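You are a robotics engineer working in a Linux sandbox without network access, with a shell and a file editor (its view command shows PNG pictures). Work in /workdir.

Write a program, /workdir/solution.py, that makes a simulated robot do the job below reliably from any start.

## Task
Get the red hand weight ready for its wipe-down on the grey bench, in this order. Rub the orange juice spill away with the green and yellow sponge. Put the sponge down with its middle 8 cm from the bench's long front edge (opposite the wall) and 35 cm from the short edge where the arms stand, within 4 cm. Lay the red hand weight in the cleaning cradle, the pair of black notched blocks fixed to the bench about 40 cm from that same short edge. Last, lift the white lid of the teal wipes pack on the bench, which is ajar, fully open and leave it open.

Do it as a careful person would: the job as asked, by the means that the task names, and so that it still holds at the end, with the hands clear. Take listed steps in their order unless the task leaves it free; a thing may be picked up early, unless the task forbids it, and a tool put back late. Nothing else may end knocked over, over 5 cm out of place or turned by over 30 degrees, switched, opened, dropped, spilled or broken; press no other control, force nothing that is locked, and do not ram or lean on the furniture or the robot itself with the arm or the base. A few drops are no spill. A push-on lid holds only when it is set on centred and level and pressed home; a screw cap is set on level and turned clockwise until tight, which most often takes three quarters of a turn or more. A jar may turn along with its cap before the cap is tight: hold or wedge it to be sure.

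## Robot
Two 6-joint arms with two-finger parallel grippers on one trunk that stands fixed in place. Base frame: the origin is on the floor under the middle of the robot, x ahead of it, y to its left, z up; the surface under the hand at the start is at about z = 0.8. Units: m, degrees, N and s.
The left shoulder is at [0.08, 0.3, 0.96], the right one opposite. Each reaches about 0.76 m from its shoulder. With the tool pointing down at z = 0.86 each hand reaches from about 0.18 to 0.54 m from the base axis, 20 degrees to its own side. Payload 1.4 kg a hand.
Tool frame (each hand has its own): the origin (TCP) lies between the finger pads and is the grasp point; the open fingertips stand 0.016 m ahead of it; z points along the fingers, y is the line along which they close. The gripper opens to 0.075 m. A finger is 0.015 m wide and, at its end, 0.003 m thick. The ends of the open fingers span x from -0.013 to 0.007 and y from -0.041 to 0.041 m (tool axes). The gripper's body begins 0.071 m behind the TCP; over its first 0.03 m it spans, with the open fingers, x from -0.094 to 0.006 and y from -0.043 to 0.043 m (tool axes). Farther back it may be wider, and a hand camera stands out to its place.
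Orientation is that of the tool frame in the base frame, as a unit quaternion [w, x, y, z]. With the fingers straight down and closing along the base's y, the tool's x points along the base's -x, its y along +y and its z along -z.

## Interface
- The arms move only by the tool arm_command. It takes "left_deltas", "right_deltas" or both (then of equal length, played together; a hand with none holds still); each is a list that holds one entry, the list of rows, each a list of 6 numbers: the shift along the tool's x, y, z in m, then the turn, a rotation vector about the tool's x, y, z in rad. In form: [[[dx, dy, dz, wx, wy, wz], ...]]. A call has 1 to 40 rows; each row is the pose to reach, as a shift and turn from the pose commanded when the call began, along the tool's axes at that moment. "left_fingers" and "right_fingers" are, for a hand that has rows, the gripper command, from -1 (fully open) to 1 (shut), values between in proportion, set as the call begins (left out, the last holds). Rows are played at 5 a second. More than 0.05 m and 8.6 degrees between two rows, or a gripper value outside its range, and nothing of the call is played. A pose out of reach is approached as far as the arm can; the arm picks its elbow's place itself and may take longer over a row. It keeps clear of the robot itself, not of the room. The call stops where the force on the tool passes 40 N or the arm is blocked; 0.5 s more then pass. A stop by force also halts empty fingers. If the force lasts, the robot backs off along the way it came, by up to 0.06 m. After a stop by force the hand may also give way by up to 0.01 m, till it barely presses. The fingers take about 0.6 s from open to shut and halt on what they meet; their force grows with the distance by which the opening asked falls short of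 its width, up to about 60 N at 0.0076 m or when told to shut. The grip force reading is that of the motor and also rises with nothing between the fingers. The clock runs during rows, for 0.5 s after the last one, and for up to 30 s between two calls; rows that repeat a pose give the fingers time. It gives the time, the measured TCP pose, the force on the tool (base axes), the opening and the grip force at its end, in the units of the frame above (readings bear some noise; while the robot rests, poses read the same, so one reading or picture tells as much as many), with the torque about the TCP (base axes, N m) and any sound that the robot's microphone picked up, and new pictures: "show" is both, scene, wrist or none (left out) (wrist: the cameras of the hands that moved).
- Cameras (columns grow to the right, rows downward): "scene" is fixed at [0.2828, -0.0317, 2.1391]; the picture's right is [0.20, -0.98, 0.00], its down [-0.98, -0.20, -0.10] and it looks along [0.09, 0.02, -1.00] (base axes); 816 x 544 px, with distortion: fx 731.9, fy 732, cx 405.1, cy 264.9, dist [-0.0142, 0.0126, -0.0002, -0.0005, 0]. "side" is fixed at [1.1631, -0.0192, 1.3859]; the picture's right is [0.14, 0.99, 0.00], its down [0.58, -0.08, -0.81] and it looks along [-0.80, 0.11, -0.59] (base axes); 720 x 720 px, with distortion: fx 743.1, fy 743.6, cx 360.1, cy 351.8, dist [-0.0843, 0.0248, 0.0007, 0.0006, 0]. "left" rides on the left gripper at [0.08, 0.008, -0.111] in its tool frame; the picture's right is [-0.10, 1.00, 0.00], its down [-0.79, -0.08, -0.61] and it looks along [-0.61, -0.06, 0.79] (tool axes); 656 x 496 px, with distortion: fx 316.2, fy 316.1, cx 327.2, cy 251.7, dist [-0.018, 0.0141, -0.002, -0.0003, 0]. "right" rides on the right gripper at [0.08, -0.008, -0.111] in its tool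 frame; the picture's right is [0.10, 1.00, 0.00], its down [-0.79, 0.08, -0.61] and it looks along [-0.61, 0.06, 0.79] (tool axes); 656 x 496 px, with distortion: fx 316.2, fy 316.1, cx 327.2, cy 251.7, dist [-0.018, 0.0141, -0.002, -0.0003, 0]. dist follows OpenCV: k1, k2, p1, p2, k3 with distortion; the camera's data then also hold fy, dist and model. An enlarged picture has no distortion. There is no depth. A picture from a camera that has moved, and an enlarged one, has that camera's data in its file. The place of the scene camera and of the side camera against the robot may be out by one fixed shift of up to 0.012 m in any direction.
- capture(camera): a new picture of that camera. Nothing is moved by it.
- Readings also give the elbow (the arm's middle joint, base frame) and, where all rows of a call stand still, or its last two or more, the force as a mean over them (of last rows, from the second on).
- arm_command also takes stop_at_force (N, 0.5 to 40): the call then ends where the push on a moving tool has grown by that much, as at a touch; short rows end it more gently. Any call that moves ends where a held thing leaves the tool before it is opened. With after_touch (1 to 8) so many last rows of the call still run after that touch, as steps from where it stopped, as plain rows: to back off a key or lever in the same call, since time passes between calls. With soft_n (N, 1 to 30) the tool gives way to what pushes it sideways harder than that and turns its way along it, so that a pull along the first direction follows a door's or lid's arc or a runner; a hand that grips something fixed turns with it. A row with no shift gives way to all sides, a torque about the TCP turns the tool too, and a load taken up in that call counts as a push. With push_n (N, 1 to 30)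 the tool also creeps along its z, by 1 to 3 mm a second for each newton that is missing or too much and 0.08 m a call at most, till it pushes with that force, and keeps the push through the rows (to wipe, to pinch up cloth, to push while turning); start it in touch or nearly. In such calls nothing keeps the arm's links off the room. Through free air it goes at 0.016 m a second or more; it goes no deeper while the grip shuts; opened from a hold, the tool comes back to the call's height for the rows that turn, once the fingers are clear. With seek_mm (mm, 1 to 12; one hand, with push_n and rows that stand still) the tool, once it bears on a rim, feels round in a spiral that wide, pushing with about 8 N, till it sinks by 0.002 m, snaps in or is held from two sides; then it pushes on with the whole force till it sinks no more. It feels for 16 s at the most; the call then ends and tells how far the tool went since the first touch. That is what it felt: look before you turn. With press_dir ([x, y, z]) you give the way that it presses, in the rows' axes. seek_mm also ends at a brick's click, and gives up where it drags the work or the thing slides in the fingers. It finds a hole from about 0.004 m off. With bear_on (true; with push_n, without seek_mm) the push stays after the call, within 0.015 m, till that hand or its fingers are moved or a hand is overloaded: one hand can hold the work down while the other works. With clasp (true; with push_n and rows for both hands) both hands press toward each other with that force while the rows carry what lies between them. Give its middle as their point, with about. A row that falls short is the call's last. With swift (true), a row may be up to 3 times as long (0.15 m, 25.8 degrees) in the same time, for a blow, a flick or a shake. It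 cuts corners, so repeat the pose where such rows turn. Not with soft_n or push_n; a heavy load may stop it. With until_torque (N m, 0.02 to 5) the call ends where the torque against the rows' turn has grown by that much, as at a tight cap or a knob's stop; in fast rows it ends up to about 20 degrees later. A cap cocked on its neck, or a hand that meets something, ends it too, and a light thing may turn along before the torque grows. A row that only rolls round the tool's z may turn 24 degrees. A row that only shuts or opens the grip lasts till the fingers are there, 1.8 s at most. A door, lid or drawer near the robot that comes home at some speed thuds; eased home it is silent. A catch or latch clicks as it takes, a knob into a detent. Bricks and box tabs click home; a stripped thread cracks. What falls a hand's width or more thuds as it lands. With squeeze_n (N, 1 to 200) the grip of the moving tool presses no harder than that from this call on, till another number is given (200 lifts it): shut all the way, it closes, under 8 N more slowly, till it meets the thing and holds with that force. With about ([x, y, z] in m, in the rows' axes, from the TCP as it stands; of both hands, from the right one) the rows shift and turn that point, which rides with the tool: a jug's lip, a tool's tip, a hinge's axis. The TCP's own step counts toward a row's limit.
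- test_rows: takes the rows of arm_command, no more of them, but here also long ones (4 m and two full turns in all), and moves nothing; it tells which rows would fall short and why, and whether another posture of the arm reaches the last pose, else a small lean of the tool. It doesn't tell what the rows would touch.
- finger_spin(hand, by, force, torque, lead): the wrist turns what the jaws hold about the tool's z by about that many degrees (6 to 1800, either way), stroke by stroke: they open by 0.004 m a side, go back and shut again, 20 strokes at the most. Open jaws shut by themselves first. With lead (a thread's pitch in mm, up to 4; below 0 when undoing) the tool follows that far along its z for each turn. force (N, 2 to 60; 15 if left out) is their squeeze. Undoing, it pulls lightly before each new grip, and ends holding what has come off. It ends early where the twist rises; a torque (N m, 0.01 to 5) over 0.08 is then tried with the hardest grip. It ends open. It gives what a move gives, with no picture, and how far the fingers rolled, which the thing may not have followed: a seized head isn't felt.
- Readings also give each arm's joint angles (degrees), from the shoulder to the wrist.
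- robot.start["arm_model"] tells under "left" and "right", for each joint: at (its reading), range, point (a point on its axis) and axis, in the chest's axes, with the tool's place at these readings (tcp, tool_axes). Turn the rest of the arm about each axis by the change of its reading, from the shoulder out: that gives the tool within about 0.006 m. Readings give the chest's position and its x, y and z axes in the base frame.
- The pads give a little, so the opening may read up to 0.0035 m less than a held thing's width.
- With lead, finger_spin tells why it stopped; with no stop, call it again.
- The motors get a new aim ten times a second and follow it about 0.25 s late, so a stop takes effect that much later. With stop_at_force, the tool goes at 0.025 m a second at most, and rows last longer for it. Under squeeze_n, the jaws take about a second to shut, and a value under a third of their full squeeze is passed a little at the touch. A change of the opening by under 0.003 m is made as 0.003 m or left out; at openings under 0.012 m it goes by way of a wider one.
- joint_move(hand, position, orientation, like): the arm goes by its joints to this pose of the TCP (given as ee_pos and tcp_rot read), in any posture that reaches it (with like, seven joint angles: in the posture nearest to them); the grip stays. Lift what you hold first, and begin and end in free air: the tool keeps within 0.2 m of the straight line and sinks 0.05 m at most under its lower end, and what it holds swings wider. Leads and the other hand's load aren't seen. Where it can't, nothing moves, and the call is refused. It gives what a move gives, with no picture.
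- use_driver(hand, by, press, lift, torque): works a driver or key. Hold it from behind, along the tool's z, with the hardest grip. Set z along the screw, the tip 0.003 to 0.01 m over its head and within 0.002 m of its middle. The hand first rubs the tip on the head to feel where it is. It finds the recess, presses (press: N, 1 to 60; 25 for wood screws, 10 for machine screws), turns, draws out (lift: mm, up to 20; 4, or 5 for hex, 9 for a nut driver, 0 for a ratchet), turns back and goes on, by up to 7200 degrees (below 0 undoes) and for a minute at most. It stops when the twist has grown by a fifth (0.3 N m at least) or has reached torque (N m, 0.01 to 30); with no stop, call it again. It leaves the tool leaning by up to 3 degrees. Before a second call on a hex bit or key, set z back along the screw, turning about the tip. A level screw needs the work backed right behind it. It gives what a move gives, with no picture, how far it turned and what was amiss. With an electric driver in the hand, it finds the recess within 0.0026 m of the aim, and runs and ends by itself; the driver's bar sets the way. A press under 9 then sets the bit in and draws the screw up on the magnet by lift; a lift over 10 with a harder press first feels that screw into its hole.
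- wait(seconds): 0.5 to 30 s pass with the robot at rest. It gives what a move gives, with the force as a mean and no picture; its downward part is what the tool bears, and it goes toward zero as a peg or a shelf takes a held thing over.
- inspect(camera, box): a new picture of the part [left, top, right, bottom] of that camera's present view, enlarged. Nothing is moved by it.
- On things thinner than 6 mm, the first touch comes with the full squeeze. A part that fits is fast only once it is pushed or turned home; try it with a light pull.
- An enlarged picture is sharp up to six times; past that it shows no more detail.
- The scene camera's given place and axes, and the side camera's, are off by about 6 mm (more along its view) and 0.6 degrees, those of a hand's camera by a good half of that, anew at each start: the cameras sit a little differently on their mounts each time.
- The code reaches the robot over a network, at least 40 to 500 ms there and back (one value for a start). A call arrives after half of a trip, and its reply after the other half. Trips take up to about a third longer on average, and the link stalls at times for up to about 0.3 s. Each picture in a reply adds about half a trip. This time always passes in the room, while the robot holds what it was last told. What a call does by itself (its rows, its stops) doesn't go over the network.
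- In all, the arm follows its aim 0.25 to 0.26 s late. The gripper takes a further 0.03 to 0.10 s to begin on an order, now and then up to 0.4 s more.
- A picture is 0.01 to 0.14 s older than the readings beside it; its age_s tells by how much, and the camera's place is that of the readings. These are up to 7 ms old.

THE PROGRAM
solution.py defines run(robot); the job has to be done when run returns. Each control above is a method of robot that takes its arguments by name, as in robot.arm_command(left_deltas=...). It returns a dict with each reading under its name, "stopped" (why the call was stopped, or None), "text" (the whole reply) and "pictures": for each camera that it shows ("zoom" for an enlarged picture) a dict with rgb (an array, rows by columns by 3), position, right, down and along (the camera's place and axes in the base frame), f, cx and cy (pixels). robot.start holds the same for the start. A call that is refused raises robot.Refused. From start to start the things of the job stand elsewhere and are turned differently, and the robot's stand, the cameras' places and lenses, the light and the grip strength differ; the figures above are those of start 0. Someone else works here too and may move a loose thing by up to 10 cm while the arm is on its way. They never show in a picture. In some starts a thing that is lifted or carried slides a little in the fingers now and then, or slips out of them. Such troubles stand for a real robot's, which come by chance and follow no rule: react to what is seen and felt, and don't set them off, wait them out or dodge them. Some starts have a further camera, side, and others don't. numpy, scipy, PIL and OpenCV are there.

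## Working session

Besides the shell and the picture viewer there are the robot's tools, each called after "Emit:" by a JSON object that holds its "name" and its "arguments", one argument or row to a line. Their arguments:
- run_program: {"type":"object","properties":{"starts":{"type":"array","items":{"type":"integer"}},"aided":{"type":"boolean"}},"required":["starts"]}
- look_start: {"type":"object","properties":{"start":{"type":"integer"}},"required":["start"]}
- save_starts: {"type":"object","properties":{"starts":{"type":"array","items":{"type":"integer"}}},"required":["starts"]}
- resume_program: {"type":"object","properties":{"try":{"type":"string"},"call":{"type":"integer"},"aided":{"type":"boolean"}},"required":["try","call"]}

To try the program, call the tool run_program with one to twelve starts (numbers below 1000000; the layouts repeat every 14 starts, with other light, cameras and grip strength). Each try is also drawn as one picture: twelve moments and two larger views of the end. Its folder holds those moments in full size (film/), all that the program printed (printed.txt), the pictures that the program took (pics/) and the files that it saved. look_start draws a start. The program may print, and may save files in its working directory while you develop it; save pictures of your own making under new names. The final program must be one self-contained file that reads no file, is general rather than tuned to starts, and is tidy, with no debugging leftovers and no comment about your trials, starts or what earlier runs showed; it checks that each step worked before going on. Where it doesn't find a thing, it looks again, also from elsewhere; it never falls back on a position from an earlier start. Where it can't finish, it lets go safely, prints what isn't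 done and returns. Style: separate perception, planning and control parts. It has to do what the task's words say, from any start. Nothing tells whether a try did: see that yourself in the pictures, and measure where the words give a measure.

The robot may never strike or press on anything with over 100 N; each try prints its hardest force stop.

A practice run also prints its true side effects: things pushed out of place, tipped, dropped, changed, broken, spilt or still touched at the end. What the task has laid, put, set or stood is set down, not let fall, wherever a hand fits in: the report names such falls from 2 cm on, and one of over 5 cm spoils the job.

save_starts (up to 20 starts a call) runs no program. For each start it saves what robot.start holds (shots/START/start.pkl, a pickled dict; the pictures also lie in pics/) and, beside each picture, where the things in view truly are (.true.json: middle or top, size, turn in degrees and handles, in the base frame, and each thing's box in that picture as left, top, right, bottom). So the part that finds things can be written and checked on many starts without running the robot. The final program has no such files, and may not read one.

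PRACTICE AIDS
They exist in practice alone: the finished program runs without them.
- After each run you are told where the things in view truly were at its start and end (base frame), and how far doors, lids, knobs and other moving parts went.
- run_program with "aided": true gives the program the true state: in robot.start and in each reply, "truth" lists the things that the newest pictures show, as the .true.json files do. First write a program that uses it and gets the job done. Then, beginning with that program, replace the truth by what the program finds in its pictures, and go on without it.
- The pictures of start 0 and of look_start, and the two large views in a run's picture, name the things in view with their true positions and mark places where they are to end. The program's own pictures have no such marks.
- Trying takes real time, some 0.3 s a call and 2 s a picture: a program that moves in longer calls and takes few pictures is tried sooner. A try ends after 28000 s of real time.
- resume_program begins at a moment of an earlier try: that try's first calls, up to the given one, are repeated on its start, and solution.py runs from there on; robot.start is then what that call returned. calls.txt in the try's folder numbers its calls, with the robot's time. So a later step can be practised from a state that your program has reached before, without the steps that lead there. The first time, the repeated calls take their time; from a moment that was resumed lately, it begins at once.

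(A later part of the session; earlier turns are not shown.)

```bash
cd /workdir; cat src/c_find.py
```

```text
# ---------------------------------------------------------------- perception: the things of the job

def ring(x, radius, corners):
    angles = np.arange(corners) * 2 * np.pi / corners
    return np.c_[np.full(corners, x), radius * np.cos(angles), radius * np.sin(angles)]


def slab(half_x, half_y, radius, heights):
    """Outlines of a rounded rectangle, in order, at each of the heights."""
    angles = np.radians([quarter + step for quarter in (0, 90, 180, 270) for step in (1, 23, 45, 67, 89)])
    way = np.c_[np.cos(angles), np.sin(angles)]
    flat = np.sign(way) * [half_x - radius, half_y - radius] + radius * way
    return np.vstack([np.c_[flat, np.full(len(flat), z)] for z in heights])


@dataclass(frozen=True, eq=False)
class Shape:
    """A thing's colours, its convex parts (x is its long way), its origin's height over the bench and its weight."""
    name: str
    colours: tuple
    parts: list
    rest: float = 0.0
    newtons: float = 0.0

    def at(self, T):
        return [apply(T, part) for part in self.parts]


HEAD = np.vstack([ring(0.046, 0.0255, 6), ring(0.0505, 0.03, 6), ring(0.078, 0.03, 6), ring(0.0826, 0.0255, 6)])
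HANDLE = np.vstack([ring(x, 0.015 - 1.2 * x * x, 12) for x in (-0.05, -0.025, 0, 0.025, 0.05)])
WEIGHT = Shape("weight", ("red",), [HEAD, HEAD * [-1, 1, 1], HANDLE], 0.026, 9.8)
SPONGE = Shape("sponge", ("green", "yellow"), [np.vstack([slab(0.045, 0.03, 0.008, [-0.014, 0.014]),
                                                          slab(0.043, 0.028, 0.007, [-0.016, 0.016])])], 0.016)
PACK = Shape("pack", ("teal",), [np.vstack([slab(0.08, 0.04, 0.01, [0.001]), slab(0.082, 0.055, 0.01, [0.01, 0.028]),
                                            slab(0.07, 0.04, 0.01, [0.044]),
                                            grid([-0.111, 0.111], [-0.058, 0.058], [0.0236])])])
NOTCH = np.array([(0, 0), (0.014, 0.004), (0.051, 0.024), (0.065, 0.019), (0.065, 0)])
RAMP = np.array([(x, y, z) for x in (0.061, 0.105) for y, z in NOTCH])
CRADLE = Shape("cradle", ("black",), [RAMP * [a, b, 1] for a in (1, -1) for b in (1, -1)]
               + [grid([0.061 * a, 0.105 * a], [-0.065, 0.065], [0, 0.004]) for a in (1, -1)])
LOOSE = (SPONGE, WEIGHT, PACK)
SPONGE_ON_EDGE = pose([0, 0, 0.033], rot("x", 90))
CRADLE_SEAT = 0.004
HINGE = np.array([0.0, -0.037, 0.05])
LID = grid([-0.055, 0.055], [0, 0.083], [-0.002, 0.008])
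LID_FRONT = np.array([between((0.016 * side, 0.073, 0.003), (0.038 * side, 0.073, 0.003), 12) for side in (1, -1)])
LID_AJAR, LID_OPEN = 30.0, 150.0
FINGER_EDGES = np.array([[(0.008, 0.0105, -0.03), (0.008, 0, 0.015)], [(-0.004, 0, 0.015), (-0.0105, 0, 0.008)],
                         [(-0.0105, 0, 0.008), (-0.045, 0, -0.03)]])


def lid_pose(pack, angle):
    """The lid's frame: x along the hinge, y toward its tab."""
    return pack @ pose(HINGE, rot("x", angle))


def sample(image, pixels):
    """The image's values at an array of pixel positions."""
    flat = np.asarray(pixels, np.float32).reshape(-1, pixels.shape[-2], 2)
    values = cv2.remap(image, flat[..., 0], flat[..., 1], cv2.INTER_LINEAR, borderMode=cv2.BORDER_REPLICATE)
    return values.reshape(pixels.shape[:-1] + image.shape[2:])


def pixels_of(mask):
    return np.argwhere(mask)[:, ::-1]


def footprint(view, mask, z):
    """Middle, length, width and yaw of the rectangle round a mask, laid on the plane at z."""
    points = view.on_plane(cv2.convexHull(pixels_of(mask))[:, 0], z)[:, :2]
    middle, sides, yaw = cv2.minAreaRect(points.astype(np.float32))
    return np.array(middle), max(sides), min(sides), yaw if sides[0] > sides[1] else yaw + 90


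def colour_mask(view, shape):
    return cv2.morphologyEx(view.mask(*shape.colours), cv2.MORPH_CLOSE, np.ones((5, 5), np.uint8))


def shape_outline(view, shape, mask, hidden=None):
    """The outline to fit a shape to; the pack's print and lid notch its mask, so only its hull counts."""
    points = outline(view, mask, hidden)
    if shape is PACK and len(points):
        hull = cv2.convexHull(pixels_of(mask))
        points = points[[cv2.pointPolygonTest(hull, tuple(point), True) < 1.5 for point in points]]
    return points


def robust_fit(misfit, guess):
    for scale in (20, 1):
        guess = least_squares(misfit, guess, loss="soft_l1", f_scale=scale, x_scale=0.01, max_nfev=30).x
    return guess


def fit_on_plane(view, shape, mask, guess, hidden=None):
    """The pose, shifted and turned about the vertical from a guess, that best explains the mask, and its misfit (m)."""
    points = shape_outline(view, shape, mask, hidden)
    if len(points) < 25:
        return guess, math.inf
    pixel = np.linalg.norm(guess[:3, 3] - view.frame[:3, 3]) / view.focal[0]

    def moved(x):
        return nudged(guess, np.array([x[0], x[1], 0, 0, 0, x[2]]))

    def misfit(x):
        blur = x[3] / pixel
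        return np.r_[outline_misfit(view, points, shape.at(moved(x))) - blur, x[:3] / [0.02, 0.02, 0.3], 4 * blur]

    x = robust_fit(misfit, np.zeros(4))
    return moved(x), np.percentile(abs(misfit(x)[:-4]), 75) * pixel


def find(view, shape, space):
    """The pose of a thing lying on the bench, or None. space: points that span where it may be."""
    length, width = np.ptp(np.vstack(shape.parts), axis=0)[:2]
    inside = view.paint([space])
    pieces = [(mask, footprint(view, mask, BENCH_Z + 0.025)[0]) for mask in blobs(colour_mask(view, shape) & inside, 100)]
    pieces = [piece for piece in pieces if near_patch(space, piece[1], 0.01)][:4]
    groups = [sum(mask for mask, b in pieces if np.linalg.norm(a - b) < 0.85 * length) for _, a in pieces[:1]]
    stances = [(pose(shape.rest * UP), 0.0)] + ([(SPONGE_ON_EDGE, 0.001)] if shape is SPONGE else [])
    best, least = None, 0.0045
    for mask in [mask for mask, _ in pieces] + groups:
        middle, long, wide, yaw = footprint(view, mask, BENCH_Z + 0.025)
        if not (0.8 < long / length < 1.6 and 0.45 < wide / width < 1.9):
            continue
        for turn, (stance, doubt) in itertools.product((0, 90) if long < 1.3 * wide else (0,), stances):
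            T, misfit = fit_on_plane(view, shape, mask, level_pose([*middle, BENCH_Z], yaw + turn) @ stance, 1 - inside)
            if misfit + doubt < least:
                best, least = T, misfit + doubt
    return best if best is None or lies_flat(best) else facing_green(view, best)


def lies_flat(T):
    return T[2, 2] > 0.5


def facing_green(view, T):
    """The pose of the sponge on its edge, turned so that its z points out of the green face."""
    inside = view.paint(SPONGE.at(T))
    green, way = pixels_of(view.mask("green") & inside), np.diff(view.project(apply(T, [[0, 0, 0], [0, 0, 0.01]])), axis=0)[0]
    return T if ((green - pixels_of(inside).mean(axis=0)) @ way).sum() > 0 else T @ pose(rotation=rot("y", 180))


def find_cradle(view):
    """The nearest pair of empty black blocks side by side; the frame's y points toward the arms."""
    blocks = [(mask, *footprint(view, mask, BENCH_Z + 0.012)) for mask in blobs(view.mask("black"), 200)]
    blocks = [block for block in blocks if 0.11 < block[2] < 0.17 and 0.035 < block[3] < 0.075]
    found = []
    for a, b in itertools.combinations(blocks, 2):
        apart = a[1] - b[1]
        if abs(np.linalg.norm(apart) - 0.166) < 0.02 and abs(wrap(a[4] - b[4], 180)) < 15:
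            yaw = math.degrees(math.atan2(apart[1], apart[0])) % 180
            T, misfit = fit_on_plane(view, CRADLE, a[0] | b[0], level_pose([*(a[1] + b[1]) / 2, BENCH_Z], yaw))
            if misfit < 0.0045:
                found.append(T)
    return min(found, key=lambda T: T[0, 3], default=None)


def borne_by(cradle, T):
    """The weight's level pose T, raised and pitched as far as the blocks under it require."""
    body = np.vstack(WEIGHT.parts)
    x, y, z = apply(inverse(cradle) @ T, body).T
    ground = np.where((abs(abs(x) - 0.083) < 0.018) & (abs(y) < 0.061), np.interp(abs(y), *NOTCH.T), 0)
    slopes = np.linspace(-0.3, 0.3, 61)
    lifts = (ground - z - slopes[:, None] * body[:, 0]).max(axis=1)
    return shifted(T, lifts.min() * UP) @ pose(rotation=rot("y", -math.degrees(slopes[lifts.argmin()])))


def find_bench(view, cradle):
    """The bench's frame at the corner of its front and short edges: x along the front edge, y out over it.

    An edge is the first long straight step from grey to darker on the way out from the cradle."""
    frame = cradle @ pose(rotation=rot("z", -90))
    short_edge = np.arange(0.33, 0.47, 0.002), [-1, 0, 0], ([0, -0.2, 0], [0, 0.35, 0])
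    front_edge = np.arange(0.2, 0.65, 0.002), [0, 1, 0], ([-0.35, 0, 0], [0.1, 0, 0])
    corner = []
    for distances, outward, ends in (short_edge, front_edge):
        pixels = view.project(apply(frame, distances[:, None, None] * outward + between(*ends, 80)))
        brightness, grey = np.log(sample(view.value, pixels) + 0.1), sample(view.saturation, pixels) < 0.25
        steps = np.median((brightness[:-6] - brightness[6:]) * grey[:-6], axis=1)
        if steps.max() < 0.2:
            return None
        first = np.argmax(steps >= 0.2)
        corner.append(distances[first + 3 + steps[first:first + 10].argmax()] * np.array(outward))
    return frame @ pose(sum(corner))


def facing_arms(pack):
    """The pack's pose with its y, the side where the lid gapes, toward the arms."""
    return level_pose(pack[:3, 3], yaw_of(pack) % 180)


def find_spill(view, within, covered):
    """Points round the juice on the bench, with its glint; none if it is clean. covered: parts that stand in the way."""
    free = 1 - grown(view.paint(covered), 3)
    juice = view.mask("orange") & free
    glint = (view.value > 1.45).astype(np.uint8) & free
    pieces = [piece for piece in blobs(grown(juice | glint, 1), 12) if (piece & juice).any()]
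    rims = [view.on_plane(cv2.convexHull(pixels_of(piece))[:, 0], BENCH_Z) for piece in pieces]
    rims = [rim for rim in rims if within(rim.mean(axis=0)) and 0.004 < np.ptp(rim, axis=0).max() < 0.2]
    return np.vstack([rim for rim in rims if np.linalg.norm(rim.mean(axis=0) - rims[0].mean(axis=0)) < 0.1] + [NO_POINTS])


def measure_lid(view, pack):
    """The lid's angle, from the farthest place behind the pack at which its front rim shows as an edge."""
    image, across = np.log(view.rgb + 0.1), 0.0012 * pack[:3, 1]
    for angle in np.arange(LID_OPEN + 6, 105, -1):
        front = apply(lid_pose(pack, angle), LID_FRONT)
        contrast = sample(image, view.project(front + across)) - sample(image, view.project(front - across))
        if np.linalg.norm(contrast.mean(axis=1), axis=1).min() > 0.15:
            return min(angle, LID_OPEN)
    return LID_AJAR


def measure_overhang(view, T, way, hand):
    """How far the weight's end lies beyond its place at T, along the unit vector way; None if the hand hides that end."""
    seen, expected = mask_near(view, WEIGHT, T, 60), view.paint(WEIGHT.at(T))
    end = view.paint([T[:3, 3] + 0.09 * way + grid([-0.004, 0.004], [-0.004, 0.004], [0])])
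    if not seen.any() or (end & view.paint([hand])).any():
        return None
    reaches = [(view.on_plane(pixels_of(mask), T[2, 3]) @ way).max() for mask in (seen, expected)]
    return reaches[0] - reaches[1]


def find_mount(view, tool, width):
    """The hand camera's true place in the tool frame, from the open fingers' edges, and how clear these were."""
    mount = inverse(tool) @ view.frame
    points, normals = [], []
    for side in (1, -1):
        edges = (FINGER_EDGES + [0, width / 2, 0]) * [1, side, 1]
        inside = view.project(edges.mean(axis=(0, 1)), mount)
        for a, b in edges:
            start, end = view.project(np.array([a, b]), mount)
            normal = (end - start)[::-1] * [1, -1] / np.linalg.norm(end - start)
            count = 2 + int(np.linalg.norm(end - start) / 4)
            points.append(between(a, b, count))
            normals += [normal * np.sign(normal @ (start - inside))] * count
    points, normals = np.vstack(points), np.array(normals)
    brightness = np.log(view.value + 0.1)
    shift = np.zeros(3)
    for step, reach in ((0.0015, 9), (0.0004, 4)):
        shifts = shift + step * grid(*[range(-reach, reach + 1)] * 3)
        pixels = view.project(points - shifts[:, None], mount)
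        contrast = np.clip(sample(brightness, pixels + 2 * normals) - sample(brightness, pixels - 2 * normals), -0.1, 0.6).mean(axis=1)
        shift = shifts[contrast.argmax()]
    return shifted(mount, shift), contrast.max()


def hand_mask(view, tool, width):
    """The pixels that the dark fingers and gripper body take up."""
    parts = [grid([-0.1, 0.012], [side * (width / 2 - 0.008), side * (width / 2 + 0.04)], [-0.08, 0.022]) for side in (1, -1)]
    parts.append(grid([-0.1, 0.01], [-0.08, 0.08], [-0.1, -0.05]))
    dark = (view.value < 0.55) & (view.saturation * view.value < 0.1)
    return grown(dark.astype(np.uint8) & view.paint([apply(tool, part) for part in parts]), 2)


def mask_near(view, shape, T, pixels):
    """The pieces of the thing's colour that lie mostly within so many pixels of where it is expected, without thin strips."""
    expected, mask = grown(view.paint(shape.at(T)), pixels), colour_mask(view, shape)
    if shape is not PACK:
        radius = max(2, round(0.005 * view.focal[0] / np.linalg.norm(T[:3, 3] - view.frame[:3, 3])))
        filled = sum(blobs(mask, 100), np.zeros_like(mask))
        mask = filled & grown(1 - grown(1 - filled, radius), radius + 4)
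    pieces = [piece for piece in blobs(mask, 100) if (piece & expected).sum() > 0.4 * piece.sum()]
    return np.max([sealed(view, piece) for piece in pieces] + [np.zeros_like(mask)], axis=0)


def sealed(view, piece):
    """The piece with those holes filled that the picture's edge has cut open, such as lettering."""
    hull = cv2.fillConvexPoly(np.zeros_like(piece), cv2.convexHull(pixels_of(piece)), 1)
    return next(blobs(piece | hull & grown(view.beyond, 2)))


def register(view, tool, width, shape, T, tilt_doubt):
    """The step from the believed to the true tool pose, seen by the hand camera against a thing at T; or None.

    Outline points far from the silhouette lose their say stage by stage; a fit counts by how much of the silhouette shows."""
    mount, mask = inverse(tool) @ view.frame, mask_near(view, shape, T, 50)
    others = view.mask(*(colour for other in LOOSE if other is not shape for colour in other.colours))
    hidden = hand_mask(view, tool, width) | others & (1 - mask)
    whole, main = (shape_outline(view, shape, part, hidden) for part in (mask, next(blobs(mask), mask)))
    if len(main) < 40:
        return None
    from_border = cv2.distanceTransform(1 - cv2.morphologyEx(mask, cv2.MORPH_GRADIENT, np.ones((3, 3))), cv2.DIST_L2, 3)
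    spread = np.array([0.012, 0.012, 0.01, tilt_doubt, tilt_doubt, 0.05])
    blur, least_shown = (2.5, 0.45) if shape is PACK else (1.0, 0.65)
    fits = []
    for roll, first in itertools.product((0, 20, 40) if shape is WEIGHT else (0,), (40, 12)):
        parts = shape.at(T @ pose(rotation=rot("x", roll)))

        def tempered(step, points, scale):
            distances = outline_misfit(view, points, parts, nudged(tool, step) @ mount) / blur
            return np.r_[distances / np.hypot(1, distances / scale) * math.sqrt(20 / len(points)), step / spread]

        step = np.zeros(6)
        for stage in ((main, first), (main, first / 3), (whole, 4)):
            step = least_squares(tempered, step, x_scale=spread, max_nfev=20, args=stage).x
        silhouette = outline(view, view.paint(parts, nudged(tool, step) @ mount), hidden)
        shown = np.mean(1 / (1 + (sample(from_border, silhouette) / (2 * blur)) ** 2)) if len(silhouette) > 40 else 0
        if shown > least_shown and np.all(abs(step) < [0.045, 0.045, 0.035, 0.18, 0.18, 0.3]):
            fits.append((shown - 0.004 * np.sum((step / spread) ** 2) - 0.02 * bool(roll), step))
    return max(fits, key=lambda fit: fit[0])[1] if fits else None


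def has_moved(before, now, shape, T):
    """Whether a fixed camera shows a thing's colours near its place where it showed none before."""
    fresh = now.mask(*shape.colours) & (1 - grown(before.mask(*COLOURS), 2)) & grown(now.paint(shape.at(T)), 65)
    return fresh.sum() > 130
```

```bash
cd /workdir; cat src/d_plan.py
```

```text
# ---------------------------------------------------------------- planning

SPONGE_GOAL = np.array([0.35, -0.08, SPONGE.rest])
SEAT = pose([0, 0, CRADLE_SEAT + WEIGHT.rest])
OPEN, AROUND_HANDLE, OFF_HANDLE, ON_SPONGE, SHUT = 0.075, 0.06, 0.044, 0.038, 0.0
SPONGE_TOP = grid(np.linspace(-0.045, 0.045, 4), [-0.03, 0, 0.03], [0.004])
MOVE_TILTS, MOVE_LEANS = range(8, 36, 9), range(-36, 37, 12)
SIGHT_LINE = between((0.065, 0, -0.09), (0.03, 0, -0.042), 4)
HOVER = 0.045
LEAST_EASE, GOOD_EASE, GAIN = 0.04, 0.48, 0.1


@dataclass
class Scene:
    """Where things are. things maps each loose shape that lies on the bench to its pose."""
    bench: np.ndarray
    cradle: np.ndarray
    things: dict
    spill: np.ndarray
    lid: float = LID_AJAR

    def on_bench(self, point, margin=0.0):
        x, y, _ = apply(inverse(self.bench), [point[0], point[1], BENCH_Z])
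        return margin < x < 0.7 and -0.62 < y < -margin

    def space(self):
        """Points over the bench's top, as high as the things on it."""
        return apply(self.bench, grid(np.linspace(-0.008, 0.7, 8), np.linspace(-0.62, 0.008, 8), [0, 0.06]))

    def in_work_area(self, point):
        """On the bench, and not among the other things toward the wall."""
        return self.on_bench(point) and apply(inverse(self.cradle), point)[0] > -0.15

    def sponge_goal(self):
        return apply(self.bench, SPONGE_GOAL)

    def sponge_is_placed(self):
        return lies_flat(self.things[SPONGE]) and np.linalg.norm(self.things[SPONGE][:3, 3] - self.sponge_goal()) < 0.024

    def weight_is_seated(self):
        off = inverse(self.cradle @ SEAT) @ self.things[WEIGHT]
        return abs(off[0, 3]) < 0.014 and abs(off[1, 3]) < 0.016 and abs(wrap(yaw_of(off), 180)) < 10

    def with_thing(self, shape, T):
        return replace(self, things={**self.things, shape: T})

    def without(self, shape):
        return replace(self, things={other: T for other, T in self.things.items() if other is not shape})


@dataclass
class Plan:
    """Tool poses and how easy they are: 1 is well within reach and clear of everything, 0 is just impossible."""
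    ease: float = -math.inf
    poses: tuple = ()
    opening: float = OPEN
    hold: np.ndarray = None
    entry: np.ndarray = None
    tilt: float = 0.0
    lean: float = 0.0
    then: "Plan" = None


def easiest(plans):
    return max(plans, key=lambda plan: plan.ease, default=Plan())


def less(ease, cost):
    """An ease lessened by a share of itself, so that a cost never makes a possible plan impossible."""
    return ease * (1 - cost) if ease > 0 else ease


def hand_points(width):
    """Points over the hand's surface, in the tool frame."""
    fingers = np.vstack([between((x0, width / 2 + y0, 0.016), (x1, width / 2 + y1, -0.06), 7)
                         for x0, x1 in ((0.007, 0.007), (-0.005, -0.08)) for y0, y1 in ((0, 0), (0.003, 0.033))])
    body = grid(np.linspace(-0.094, 0.006, 4), np.linspace(-1, 1, 4) * max(0.045, width / 2 + 0.033), [-0.065, -0.1])
    wrist = grid([-0.09, 0], [-0.045, 0.045], [-0.15, -0.2])
    camera = apply(pose([0.08, 0, -0.111], rot("y", -38)), grid([-0.013, 0.013], [-0.021, 0, 0.021], [-0.025, 0.003]))
    return np.vstack([fingers, fingers * [1, -1, 1], body, wrist, camera])


class Boxes:
    """Boxes round parts, each given as a frame and points in it."""

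    def __init__(self, parts):
        self.frames = np.array([inverse(T @ pose((part.min(axis=0) + part.max(axis=0)) / 2)) for T, part in parts])
        self.halves = np.array([np.ptp(part, axis=0) / 2 for _, part in parts])

    def clearance(self, points):
        """Each point's distance from the nearest box, below zero inside it."""
        beyond = abs(points @ self.frames[:, :3, :3].transpose(0, 2, 1) + self.frames[:, None, :3, 3]) - self.halves[:, None]
        return (np.linalg.norm(np.maximum(beyond, 0), axis=2) + np.minimum(beyond.max(axis=2), 0)).min(axis=0)


def room_of(scene, without=None):
    """What stands on the bench. The parts beyond the job count as cluttered, and the lid, which a touch shuts, as larger."""
    parts = [(scene.cradle, grid([-0.6, -0.21], [-0.6, 0.42], [0, 0.125])),
             (scene.cradle, grid([-0.6, -0.125], [-0.6, 0], [0, 0.02])),
             (scene.cradle, grid([-0.6, 0.14], [-0.6, -0.11], [0, 0.125]))]
    for turn, side in itertools.product((0, 180), (1, -1)):
        half = scene.cradle @ level_pose([0, 0, 0], turn)
        parts.append((half @ pose([0, *NOTCH[1]], rot("x", 28)), grid([0.061 * side, 0.105 * side], [0, 0.042], [-0.015, 0])))
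        parts.append((half, grid([0.061 * side, 0.105 * side], [0.045, 0.065], [0, 0.022])))
    parts += [(T, part) for shape, T in scene.things.items() if shape is not without for part in shape.parts]
    if without is not PACK:
        parts.append((lid_pose(scene.things[PACK], scene.lid), grid([-0.065, 0.065], [-0.01, 0.09], [0, 0.02])))
    return Boxes(parts)


def ease_of(arm, room, poses, points):
    """Points far behind the fingertips need more room, as the hand's angle is uncertain; the tips may graze the bench."""
    ease = 1.0
    for T in poses:
        ease = min(ease, arm.reach(T)[1] / 0.025)
        if ease < 0:
            return ease - 1
    behind = np.maximum(0.016 - points[:, 2], 0)
    for T in poses:
        placed = apply(T, points)
        gaps = np.minimum(room.clearance(placed), placed[:, 2] - BENCH_Z + np.maximum(0.006 - 0.1 * behind, 0))
        ease = min(ease, (gaps / (0.01 + 0.07 * behind)).min())
        if ease < 0:
            break
    return ease


def way_along(arm, postures):
    """How far the hand has gone at each of the postures, with its turning counted in."""
    poses = [arm.forward(q) for q in postures]
    steps = np.array([difference(A, B) for A, B in zip(poses, poses[1:])])
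    return np.r_[0, np.cumsum(np.maximum(np.linalg.norm(steps[:, :3], axis=1), np.linalg.norm(steps[:, 3:], axis=1) / 8))]


def joint_paths(start, end):
    """Postures from start to end: first with all joints together, then with the pan and the wrist early or late."""
    for pan, wrist in itertools.product(((0, 1), (0.2, 1), (0.4, 1), (0.6, 1), (0, 0.6)), ((0, 1), (0, 0.6), (0, 0.35), (0.4, 1))):
        spans = (pan, (0, 1), (0, 1), (0, 1), wrist, wrist)
        yield start + (end - start) * np.transpose([np.interp(np.linspace(0, 1, 36), span, (0, 1)) for span in spans])


def plan_route(arm, scene, start, end, hand, load):
    """Postures from start to end that pass over everything, each no higher than is needed there.

    A load may slip, so it is kept low, off the pack and away from the bench's edges."""
    room, points, margin = room_of(scene), np.vstack([hand, load]), 0.027 if len(load) else 0.035
    pack = Boxes([(scene.things[PACK], PACK.parts[0])])

    def lack(q):
        placed = apply(arm.place(q), points)
        return margin - min(room.clearance(placed).min(), placed[:, 2].min() - BENCH_Z)

    def hazard(q):
        T = arm.place(q)
        over_pack = 0.01 - pack.clearance(apply(T, load) * [1, 1, 0] + (BENCH_Z + 0.02) * UP).min()
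        x, y, z = apply(inverse(scene.bench), T[:3, 3])
        return max(over_pack, 0) + max(0.1 - min(x, -y), 0) + 0.3 * (z + max(lack(q), 0))

    def height(q, allowed):
        heights = arm.forward(q)[2, 3] + np.arange(0, 0.28, 0.007)
        return next((z for z in heights if lack(arm.raised(q, z)) <= allowed), heights[-1])

    paths = joint_paths(start, end)
    path = min(paths, key=lambda path: np.gradient(way_along(arm, path)) @ list(map(hazard, path))) if len(load) else next(paths)
    way = way_along(arm, path)
    allowed = np.maximum(lack(start) - 0.25 * way, lack(end) - 0.25 * (way[-1] - way)).clip(-0.003, margin - 0.008) + 0.003
    needed = np.array([0, *map(height, path[1:-1], allowed[1:-1]), 0])
    ramped = (needed - 0.8 * np.maximum(abs(way - way[:, None]) - 0.015, 0)).max(axis=1)
    return [start, *map(arm.raised, path, ramped), end]


def above(T, height):
    return shifted(T, height * UP)


def far_view(grasp):
    return above(shifted(grasp, 0.02 * grasp[:3, 0] - 0.075 * grasp[:3, 2]), 0.035)


def near_view(grasp):
    return backed(grasp, 0.06)


def putting(place):
    """Poses on the hand's ways to and from a place: along its fingers, and straight up."""
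    return place, backed(place, 0.02), backed(place, 0.04), near_view(place), above(place, HOVER / 2), above(place, HOVER)


def taking(grasp):
    return *putting(grasp), far_view(grasp)


def detour(arm, posture, T):
    """A small cost for the turning of joints that it takes to get to T."""
    return abs(arm.reach(T)[0] - posture).max() / 1500


def bearing(arm, point):
    return math.degrees(math.atan2(point[1] - arm.base[1], point[0] - arm.base[0]))


def facing(arm, T):
    """A plain posture with the hand over the place of T."""
    return arm.reach(tool_pose(T[:3, 3], bearing(arm, T[:3, 3]), 25))[0]


# The sponge is taken across its width, the hand tilted as far as the spill's distance calls for.

def sponge_grip(tilt, twist=0, lean=0):
    """The tool in the sponge's frame, with the fingertips equally far from both sides."""
    T = tool_pose([-0.02 * tilt / 45, 0, 0.007 + 0.0004 * abs(lean)], twist, tilt, lean)
    return shifted(T, [0, -0.012 * T[1, 2], 0])


def plan_wipe(arm, scene, hold, earlier=0):
    """Poses along three lanes, each from beside the juice to where the sponge's edge overlaps its far rim.

    The more earlier wipes have left something, the more a short overlap costs."""
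    room, grip = room_of(scene, SPONGE), inverse(hold)
    points = np.vstack([hand_points(ON_SPONGE), apply(hold, SPONGE_TOP)])
    plans = []
    for turn, (overlap, cost) in itertools.product(range(-56, 57, 8), {0.042: 0, 0.025: 0.15, 0.015: 0.3, 0.005: 0.45}.items()):
        frame = level_pose([0, 0, BENCH_Z + SPONGE.rest], bearing(arm, scene.spill.mean(axis=0)) + turn)
        spill = apply(inverse(frame), scene.spill)[:, :2]
        low, high = spill.min(axis=0), spill.max(axis=0)
        lanes = (low[0] + high[0]) / 2 + np.array([0, 1, -1]) * max((high[0] - low[0]) / 2 - 0.045 + min(overlap, 0.02), 0.003)
        poses = [frame @ pose([x, y, 0]) @ grip for x in lanes for y in np.linspace(high[1] + 0.042, low[1] + 0.024 - overlap, 6)]
        ease = ease_of(arm, room, poses[6:] + [above(poses[0], HOVER)], points)
        plans.append(Plan(less(less(ease, cost ** (1 / (1 + earlier))), abs(turn) / 800), poses))
    return easiest(plans)


def plan_sponge_put(arm, scene, hold, point):
    room, points = room_of(scene, SPONGE), hand_points(OPEN)
    points = np.vstack([points, apply(hold, SPONGE_TOP)])
    plans = []
    for turn, short in itertools.product(range(-48, 49, 12), (0, 0.01)):
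        T = level_pose(point, bearing(arm, point) + turn) @ pose([-short, 0, 0]) @ inverse(hold)
        plans.append(Plan(less(ease_of(arm, room, [T, above(T, HOVER)], points), abs(turn) / 500 + 20 * short), [T]))
    return easiest(plans)


def sponge_tilts(arm, scene):
    """For each tilt of the hand, how easy the rest of the sponge's work is with it."""
    eases = {}
    for tilt in range(10, 51, 5):
        hold = inverse(sponge_grip(tilt))
        eases[tilt] = plan_sponge_put(arm, scene, hold, scene.sponge_goal()).ease
        if len(scene.spill):
            eases[tilt] = min(eases[tilt], plan_wipe(arm, scene, hold).ease)
    return eases


def plan_sponge_grasp(arm, scene, posture, tilts):
    room, points, plans = room_of(scene, SPONGE), np.vstack([hand_points(OPEN), SIGHT_LINE]), []
    for (tilt, later), flip in itertools.product(tilts.items(), (0, 180)):
        for twist, lean in itertools.product((0, -7, 7), (0, -5, 5, -10, 10)) if later > 0 else ():
            sponge, plain = scene.things[SPONGE] @ level_pose([0, 0, 0], flip), sponge_grip(tilt)
            T = sponge @ sponge_grip(tilt, twist, lean)
            entry = shifted(T, 0.032 / plain[2, 2] * (sponge @ plain)[:3, 2])
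            ease = min(later, ease_of(arm, room, taking(T), points))
            cost = abs(twist) / 35 + abs(lean) / 60 + tilt / 500 + detour(arm, posture, T)
            plans.append(Plan(less(ease, cost), [T], hold=inverse(plain), entry=entry))
    return easiest(plans)


def plan_sponge_turn(arm, scene, posture, tilts):
    """A push with shut fingers on one end of the sponge's near side that swings it round to where it can be taken."""
    sponge, room, plans = scene.things[SPONGE], room_of(scene, SPONGE), []
    outward = bearing(arm, sponge[:3, 3])
    frame = level_pose(sponge[:3, 3], outward + wrap(yaw_of(sponge) + 90 - outward, 180))
    for end, angle in itertools.product((1, -1), (35, 50, 65)):
        pivot = frame @ pose([0, -0.024 * end, 0])
        after = pivot @ level_pose([0, 0, 0], -0.8 * end * angle) @ inverse(pivot) @ sponge
        if not scene.on_bench(after[:3, 3], 0.025) or room.clearance(apply(after, SPONGE_TOP)).min() < 0:
            continue
        grasp = plan_sponge_grasp(arm, scene.with_thing(SPONGE, after), posture, tilts)
        for tilt in (15, 25, 35, 45, 55):
            touch = np.array([-0.034 - 0.016 * math.sin(math.radians(tilt)), 0.057 * end, 0.008])
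            poses = [pivot @ tool_pose(touch - [0.012, 0, 0], 0, tilt)]
            poses += [pivot @ tool_pose(rot("z", -end * a) @ touch, -end * a / 2, tilt) for a in np.linspace(0, angle, 8)]
            ease = ease_of(arm, room, [*taking(poses[0]), *poses[1::2], poses[-1]], hand_points(SHUT))
            plans.append(Plan(less(min(ease, grasp.ease), angle / 400), poses, then=grasp))
    return easiest(plans)


def plan_sponge_topple(arm, scene):
    """A push with shut fingers that lays a sponge on its edge flat again, green side up where there is room."""
    sponge, room, plans = scene.things[SPONGE], room_of(scene, SPONGE), []
    for side, tilt, turn in itertools.product((1, -1), range(5, 56, 10), (0, 30, -30)):
        way, top = -side * sponge[:3, 2], sponge[:3, 3] + 0.021 * UP
        after = level_pose([*(top + 0.05 * way)[:2], BENCH_Z + SPONGE.rest], yaw_of(sponge))
        if scene.on_bench(after[:3, 3], 0.02) and room.clearance(apply(after, SPONGE_TOP)).min() > -0.005:
            poses = [backed(tool_pose(tip, bearing(arm, top) + turn, tilt), 0.016)
                     for tip in between(top - 0.05 * way, top + 0.025 * way, 4)]
            ease = ease_of(arm, room, [*taking(poses[0]), *poses[1:]], hand_points(SHUT))
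            plans.append(Plan(less(ease, 0.4 * (1 - side) + tilt / 200 + abs(turn) / 200), poses))
    return easiest(plans)


def plan_sponge(arm, scene, posture, tilts=None):
    """A grasp of the sponge, or else a push (a plan without a hold) that prepares for one."""
    if not lies_flat(scene.things[SPONGE]):
        return plan_sponge_topple(arm, scene)
    tilts = tilts or sponge_tilts(arm, scene)
    grasp = plan_sponge_grasp(arm, scene, posture, tilts)
    turn = Plan() if grasp.ease > GOOD_EASE else plan_sponge_turn(arm, scene, posture, tilts)
    return turn if turn.ease > max(LEAST_EASE, 1.5 * grasp.ease) else grasp


def sponge_sweep(arm, scene, plan):
    """Points that the hand, its view and the sponge pass through in all the work that begins with this plan."""
    grasp, held = plan.then or plan, []
    if grasp.hold is not None:
        held += [grasp.poses[0], *plan_sponge_put(arm, scene, grasp.hold, scene.sponge_goal()).poses]
        held += plan_wipe(arm, scene, grasp.hold).poses if len(scene.spill) else []
    points = np.vstack([apply(T, np.vstack([hand_points(OPEN), SIGHT_LINE])) for T in taking(grasp.poses[0])]
                       + [apply(T, hand_points(OPEN)) for T in [*plan.poses, *held]]
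                       + [apply(T @ grasp.hold, SPONGE_TOP) for T in held])
    return points[points[:, 2] < BENCH_Z + 0.07]


def sponge_sweeps(arm, scene, posture, least):
    """The ease and the sweep of each way to do the sponge's work that would be easier than least without the weight."""
    bare = scene.without(WEIGHT)
    plans = [plan_sponge(arm, bare, posture, {tilt: later}) for tilt, later in sponge_tilts(arm, bare).items() if later > least]
    return [(plan.ease, sponge_sweep(arm, bare, plan)) for plan in plans if plan.ease > least]


# The weight is taken by its handle: the hand's tilt along it stays, its lean round it is free.

def weight_grip(T, flip, tilt, lean):
    return backed(T @ tool_pose([0, 0, 0], flip, tilt, lean), 0.002)


def weight_puts(arm, scene, target, tilt, leans):
    room, points = room_of(scene, WEIGHT), hand_points(OFF_HANDLE)
    places = [(lean, weight_grip(target, flip, tilt, lean)) for flip in (0, 180) for lean in leans]
    return [Plan(ease_of(arm, room, putting(T), points), [T], tilt=tilt, lean=lean) for lean, T in places]


def cradle_puts(arm, scene):
    """For each tilt of the hand, the ways to lay the weight in the cradle."""
    return {tilt: weight_puts(arm, scene, scene.cradle @ SEAT, tilt, range(-55, 56, 5)) for tilt in range(10, 36, 5)}


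def flattest(puts, lean):
    """The easiest of these ways for a weight taken with that lean, preferring one that lays it on a flat of its heads."""
    return easiest(replace(put, ease=less(put.ease, abs(wrap(put.lean - lean, 60)) / 150)) for put in puts)


def weight_grasps(arm, scene, tilts, leans):
    """With much lean the fingers open less, or the lower one would meet the bench."""
    room, T = room_of(scene, WEIGHT), scene.things[WEIGHT]
    for lean in leans:
        opening = AROUND_HANDLE if abs(lean) < 28 else OFF_HANDLE
        points, cost = hand_points(opening), abs(lean) / 300 + 12 * (AROUND_HANDLE - opening)
        for flip, tilt in itertools.product((0, 180), tilts):
            grasp = weight_grip(T, flip, tilt, lean)
            ease = ease_of(arm, room, taking(grasp), points)
            if ease > 0:
                yield Plan(less(ease, cost + abs(tilt - 28) / 300), [grasp], opening, inverse(grasp) @ T,
                           backed(grasp, 0.035), tilt, lean)


def plan_weight_grasp(arm, scene, posture, puts=None):
    """A grasp with which this arm can go on to the cradle; the poses are the grasp and the place."""
    puts = puts or cradle_puts(arm, scene)
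    plans = []
    for grasp in weight_grasps(arm, scene, [tilt for tilt in puts if easiest(puts[tilt]).ease > 0], range(-54, 55, 6)):
        put = flattest(puts[grasp.tilt], grasp.lean)
        ease = less(min(grasp.ease, put.ease), detour(arm, posture, grasp.poses[0]))
        plans.append(replace(grasp, ease=ease, poses=grasp.poses + put.poses))
    return easiest(plans)


def plan_weight_move(arm, scene, posture, target, grasps=None):
    """A grasp with which this arm can lay the weight at the target; the poses are the grasp and the place."""
    puts, plans = {tilt: weight_puts(arm, scene, target, tilt, MOVE_LEANS) for tilt in MOVE_TILTS}, []
    for grasp in grasps or weight_grasps(arm, scene, MOVE_TILTS, MOVE_LEANS):
        put = flattest(puts[grasp.tilt], grasp.lean)
        cost = detour(arm, posture, grasp.poses[0]) + detour(arm, arm.reach(grasp.poses[0])[0], put.poses[0])
        plans.append(replace(grasp, ease=less(min(grasp.ease, put.ease), cost), poses=grasp.poses + put.poses))
    return easiest(plans)


def free_spots(scene, toward, sweeps):
    """Poses for the weight on bare bench, as plans: the easier, the clearer of one of the sweeps and the less behind the pack.

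    Of equally easy ones, those near to an arm and pointing at it come first."""
    room, body = room_of(scene, WEIGHT), grid(np.linspace(-0.083, 0.083, 6), [-0.03, 0.03], [-0.015])
    over_pack = Boxes([(scene.things[PACK] @ pose([0, 0, -0.1]), PACK.parts[0] * [1, 1, 6])])
    ends = scene.things[WEIGHT][:3, 3], apply(scene.cradle, SEAT[:3, 3])
    cradle = apply(scene.cradle, grid([-0.04, 0, 0.04], [-0.06, 0, 0.06], [WEIGHT.rest]))
    sweeps, spots = [(ease, np.vstack([swept, cradle])) for ease, swept in sweeps], []
    middles = apply(scene.bench, grid(np.arange(0.05, 0.38, 0.015), np.arange(-0.51, -0.04, 0.015), [WEIGHT.rest]))
    for middle, turn in sorted(itertools.product(middles[room.clearance(middles) > 0.03], (0, 18, -18, 36, -36, 60, -60, 90)),
                               key=lambda spot: np.linalg.norm(spot[0] - toward.base) + abs(spot[1]) / 1500):
        T = level_pose(middle, bearing(toward, middle) + turn)
        points = apply(T, body)
        if room.clearance(points).min() > 0.02 and all(scene.on_bench(corner, 0.008) for corner in points[[0, 1, -2, -1]]):
            weight = Boxes([(T, part) for part in WEIGHT.parts])
            freedom = max(min(ease, 50 * weight.clearance(swept).min()) for ease, swept in sweeps)
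            crossing = -min(over_pack.clearance(between(middle, end, 20)).min() for end in ends)
            spots.append(Plan(min(0.6, freedom, 0.68 - 8 * crossing), [T]))
    return sorted((spot for spot in spots if spot.ease > LEAST_EASE), key=lambda spot: -spot.ease)


def plan_staging(giver, taker, scene, sweeps, next_plan):
    """A new pose for the weight, clear of one of the sweeps and, if it can be, where the taker can bring it to the cradle.

    It counts as no easier than the next plan is with the weight there."""
    grasps = list(weight_grasps(giver, scene, MOVE_TILTS, MOVE_LEANS))
    puts, plans = cradle_puts(taker, scene), [Plan(then=Plan())]
    for spot in free_spots(scene, taker, sweeps)[:120] if grasps else ():
        target = spot.poses[0]
        move = plan_weight_move(giver, scene, facing(giver, scene.things[WEIGHT]), target, grasps)
        if move.ease > LEAST_EASE:
            onward = plan_weight_grasp(taker, scene.with_thing(WEIGHT, target), facing(taker, target), puts)
            plans.append(Plan(min(move.ease, spot.ease), [target], then=onward))
            if min(move.ease, onward.ease) > GOOD_EASE + GAIN:
                break
    best = max(plans, key=staging_merit)
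    return replace(best, ease=min(best.ease, next_plan(scene.with_thing(WEIGHT, best.poses[0])).ease)) if best.poses else best


def staging_merit(plan):
    return min(plan.ease, GOOD_EASE + GAIN) + np.clip(plan.then.ease, 0, GOOD_EASE + GAIN) / 2


# The lid is swung over by the tips of the shut fingers, slipped in under it.

def plan_lid(arm, scene):
    """Poses: a view of the pack, the way in under the lid, and the arc to its stop."""
    pack, plans = scene.things[PACK], []
    room = room_of(scene, PACK)
    for turn, tilt, last_tilt in itertools.product((0, -15, 15, -30, 30), (58, 50, 42), (35, 48)):
        heading = yaw_of(pack) - 90 + turn
        angles = np.linspace(18, LID_OPEN, 19)
        tips = [apply(lid_pose(pack, angle), [0, np.interp(angle, [60, 110], [0.058, 0.048]), 0]) for angle in angles]
        arc = [backed(tool_pose(tip, heading, swing), 0.016) for tip, swing in zip(tips, np.linspace(tilt, last_tilt, len(tips)))]
        entry = shifted(arc[0], 0.035 * pack[:3, 1])
        poses = [above(shifted(arc[0], 0.075 * pack[:3, 1]), 0.03), entry] + arc
        ease = ease_of(arm, room, poses[:2] + arc[::3] + [above(arc[-1], HOVER)], hand_points(SHUT))
        plans.append(Plan(less(ease, abs(turn) / 75 + (58 - tilt) / 80 + (last_tilt - 35) / 80), poses))
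    return easiest(plans)
```

```bash
cd /workdir; cat src/e_arm.py
```

```text
# ---------------------------------------------------------------- control: arms and cameras

NO_FORCE = (0.0, 0.0, 0.0)


class Setback(Exception):
    """An action went wrong in a way that a fresh look and another attempt may mend."""


class Link:
    """The robot and its latest readings."""

    def __init__(self, robot):
        self.robot = robot
        self.readings = dict(robot.start)

    def call(self, control, **arguments):
        reply = getattr(self.robot, control)(**arguments)
        self.readings.update(reply)
        return reply

    def view(self, camera):
        return View(self.call("capture", camera=camera)["pictures"][camera])

    def close_view(self, camera, point, radius):
        """An enlarged view round a point from a fixed camera."""
        picture = self.robot.start["pictures"][camera]
        local = np.array([picture[axis] for axis in ("right", "down", "along")]) @ (point - picture["position"])
        middle = local[:2] / local[2] * picture["f"] + [picture["cx"], picture["cy"]]
        size = np.array(picture["rgb"].shape[1::-1])
        half = np.minimum(radius * picture["f"] / local[2] * size / size.min(), size / 2 - 1)
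        middle = np.clip(middle, half, size - 1 - half)
        box = [int(value) for value in (*(middle - half), *(middle + half))]
        return View(self.call("inspect", camera=camera, box=box)["pictures"]["zoom"])


@dataclass
class Leg:
    """Postures to pass through at a pace (m a row), while the tool exerts a force (N, base axes)."""
    postures: list
    pace: float
    force: tuple = NO_FORCE


class Arm:
    """One arm. Its joints are springs with friction, so each is aimed beyond its goal by what load and friction take."""

    FRICTION = np.array([0.18, 0.65, 0.5, 0.35, 0.3, 0.3])  # degrees
    DRAG = 0.5  # of the push on the bench
    MOST_ROWS = 40

    def __init__(self, link, side):
        self.link, self.side = link, side
        self.model = Kinematics(link.robot.start, side)
        self.aim, self.force, self.bias = self.read_pose, NO_FORCE, np.zeros(6)
        self.mount, self.mount_contrast = find_mount(View(link.robot.start["pictures"][side]), self.pose, self.width)
        self.tilt_doubt = 0.05
        self.held, self.hold, self.taken_at = None, None, None

    def reading(self, name):
        return self.link.readings[f"{self.side}_{name}"]

    @property
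    def read_pose(self):
        return pose(self.reading("ee_pos"), Rotation.from_quat(np.roll(self.reading("tcp_rot"), -1)).as_matrix())

    @property
    def pose(self):
        return nudged(self.read_pose, self.model.error)

    @property
    def posture(self):
        return self.model.solve(self.read_pose)[0]

    @property
    def slack(self):
        """How far the joints rest from their aim, beyond what the force and the known bias account for."""
        return self.model.solve(self.aim)[0] - self.posture - self.model.sag(self.posture, self.force) - self.bias

    @property
    def width(self):
        return self.reading("width")

    @property
    def grips(self):
        return self.width > 0.018 and self.reading("finger_force") > 1.5

    def check_grip(self):
        if not self.grips:
            raise Setback(f"the {self.held.name} has left the fingers")

    def check_landed(self, place):
        self.check_grip()
        if self.pose[2, 3] > place[2, 3] + 0.025:
            raise Setback(f"the {self.held.name} came to rest too high")

    def load_points(self):
        """What the hand holds, in the tool frame."""
        return np.vstack(self.held.at(self.hold)) if self.held else NO_POINTS

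    def send(self, targets, opening=None):
        """Plays tool poses as they are, and gives the reason if the robot stopped short."""
        for first in range(0, len(targets), self.MOST_ROWS):
            chunk = targets[first:first + self.MOST_ROWS]
            steps = [inverse(self.aim) @ T for T in chunk]
            rows = [np.r_[step[:3, 3], Rotation.from_matrix(step[:3, :3]).as_rotvec()].tolist() for step in steps]
            arguments = {f"{self.side}_deltas": [rows]}
            if opening is not None:
                arguments[f"{self.side}_fingers"] = 1 - 2 * opening / OPEN
            stopped = self.link.call("arm_command", **arguments)["stopped"]
            if stopped:
                self.aim, self.force = self.read_pose, NO_FORCE
                return stopped
            self.aim = chunk[-1]
        return None

    def drive(self, *legs):
        """Plays the legs in one call, faster than their pace if that is what it takes."""
        model, posture, lead = self.model, self.posture, self.slack
        aims, paces = [model.solve(self.aim)[0]], []
        for leg in legs:
            for goal in leg.postures:
                lead, posture = np.clip(lead + 3 * (goal - posture), -self.FRICTION, self.FRICTION), goal
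                aim = np.clip(goal + model.sag(goal, leg.force) + lead + self.bias, model.low + [1, 1, 12, 1, 1, 1], model.high - 1)
                steps = list(between(aims[-1], aim, 2 + int(abs(aim - aims[-1]).max()))[1:])
                aims += steps
                paces += [leg.pace] * len(steps)
        poses = [model.forward(q) for q in aims]
        steps = np.array([difference(A, B) for A, B in zip(poses, poses[1:])])
        shifts, turns = np.linalg.norm(steps[:, :3], axis=1), np.linalg.norm(steps[:, 3:], axis=1)
        fewest = np.maximum(shifts / 0.045, turns / 0.135) + 1e-9
        rows = np.maximum(shifts, turns / 5) / paces
        for _ in range(10):
            rows = np.maximum(fewest, rows * min(1, (self.MOST_ROWS - 0.5) / (rows.sum() + 1e-9)))
        way = np.r_[0, np.cumsum(rows)]
        marks = np.linspace(0, way[-1], 1 + math.ceil(way[-1]))[1:]
        self.force = legs[-1].force
        stopped = self.send([model.forward(q) for q in np.column_stack([np.interp(marks, way, joint) for joint in np.transpose(aims)])])
        if stopped:
            raise Setback(stopped)

    def follow(self, poses, pace=0.012):
        """Takes the tool along straight lines through the poses."""
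        self.drive(Leg(self.model.line([self.pose, *poses]), pace))

    def slide(self, poses, press):
        """Presses down (N) at the first pose, and goes on through the others against the bench's drag."""
        legs = [Leg(self.model.line([self.pose, poses[0]]), 0.011, -press * UP)]
        for A, B in zip(poses, poses[1:]):
            way = B[:3, 3] - A[:3, 3]
            legs.append(Leg(self.model.line([A, B]), 0.011, press * (self.DRAG * way / np.linalg.norm(way) - UP)))
        self.drive(*legs)

    def settle(self, T, pace=0.012, within=0.003):
        """Goes to a pose in free air, and mends what is left of the way."""
        for _ in range(3):
            step = difference(self.pose, T)
            if np.linalg.norm(step[:3]) < within and np.linalg.norm(step[3:]) < 0.025:
                break
            self.follow([T], pace)
            self.bias = self.bias + self.slack - np.clip(self.slack, -self.FRICTION, self.FRICTION)

    def route(self, scene, start, T):
        return plan_route(self.model, scene, start, self.model.reach(T)[0], hand_points(self.width), self.load_points())

    def travel(self, T, scene):
        """Goes to the pose over whatever is in the way."""
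        self.drive(Leg(self.route(scene, self.posture, T), 0.028))

    def go_high(self, T):
        """Goes to a pose well over everything on the bench, and takes up an aim that a stop has left unknown."""
        start, end = self.posture, self.model.solve(T)[0]
        if abs(end - start).max() > 8:
            self.drive(Leg([self.model.raised(q, BENCH_Z + 0.19) for q in between(start, end, 30)] + [end], 0.03))
        self.bias = np.zeros(6)
        if np.any(abs(self.slack) > self.FRICTION + 1.2):
            self.aim = self.read_pose

    def carry(self, place, scene, press=None):
        """Lifts the held thing and takes it to above a place; with press (N), down onto it as well.

        The weight pulls the arm so far off its aim that it counts as blocked when it stands still, so all is one call."""
        model, load = self.model, self.held.newtons * UP
        over = above(place, HOVER)
        rise = model.line([self.pose, above(self.pose, max(0.0, BENCH_Z + self.held.rest + HOVER - (self.pose @ self.hold)[2, 3]))])
        legs = [Leg([self.posture], 0.03, load), Leg(rise, 0.012, load), Leg(self.route(scene, rise[-1], over), 0.018, load)]
        self.drive(*legs, *([] if press is None else self.landing(over, place, press)))

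    def landing(self, start, place, press):
        """The legs that lower the held thing onto a place, until that has taken its weight and press (N) more."""
        return [Leg(self.model.line([start, above(place, -0.001 * self.held.newtons)]), 0.008, self.held.newtons * UP),
                Leg([self.model.reach(place)[0]], 0.008 + 0.002 * self.held.newtons, -press * UP)]

    def release(self):
        """Takes all push off the tool, opens, and draws the hand clear the way its fingers allow."""
        self.drive(Leg([self.posture], 0.02))
        shape, self.held = self.held, None
        self.set_fingers(OFF_HANDLE if shape is WEIGHT else OPEN)
        clear = backed(self.pose, 0.055 if shape is WEIGHT else 0.005)
        self.follow([clear, above(clear, 0.035)], pace=0.009)

    def set_fingers(self, opening):
        """Closing on something soft can end the call early, so it is given twice if need be."""
        if self.send([self.aim] * 4, opening):
            self.send([self.aim] * 4, opening)

    def view(self):
        """The hand camera's view, with its place mended by where it shows the open fingers."""
        view = self.link.view(self.side)
        view.frame = self.pose @ inverse(self.read_pose) @ view.frame
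        if self.width > 0.055:
            mount, contrast = find_mount(view, self.pose, self.width)
            if contrast > self.mount_contrast:
                self.mount, self.mount_contrast = mount, contrast
        view.frame = self.pose @ self.mount
        return view

    def misplacement(self, shape, T):
        return register(self.view(), self.pose, self.width, shape, T, self.tilt_doubt)

    def sees_unmoved(self, shape, T):
        step = self.misplacement(shape, T)
        return step is not None and np.linalg.norm(step[:3]) < 0.009

    def sight(self, shape, T):
        """Learns from the hand camera where the tool truly is against a thing at T; gives the size of the correction.

        If the thing can't be made out, the hand looks again from higher up and from either side."""
        start, step = self.pose, self.misplacement(shape, T)
        for aside in (0.0, 0.02, -0.02):
            if step is None:
                self.follow([above(shifted(start, aside * start[:3, 1]), 0.03)])
                step = self.misplacement(shape, T)
        if step is None:
            raise Setback(f"the {shape.name} is not where it was seen")
        self.model.error = difference(self.read_pose, nudged(self.pose, step))
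        self.tilt_doubt = 0.018
        return np.linalg.norm(step[:3])
```

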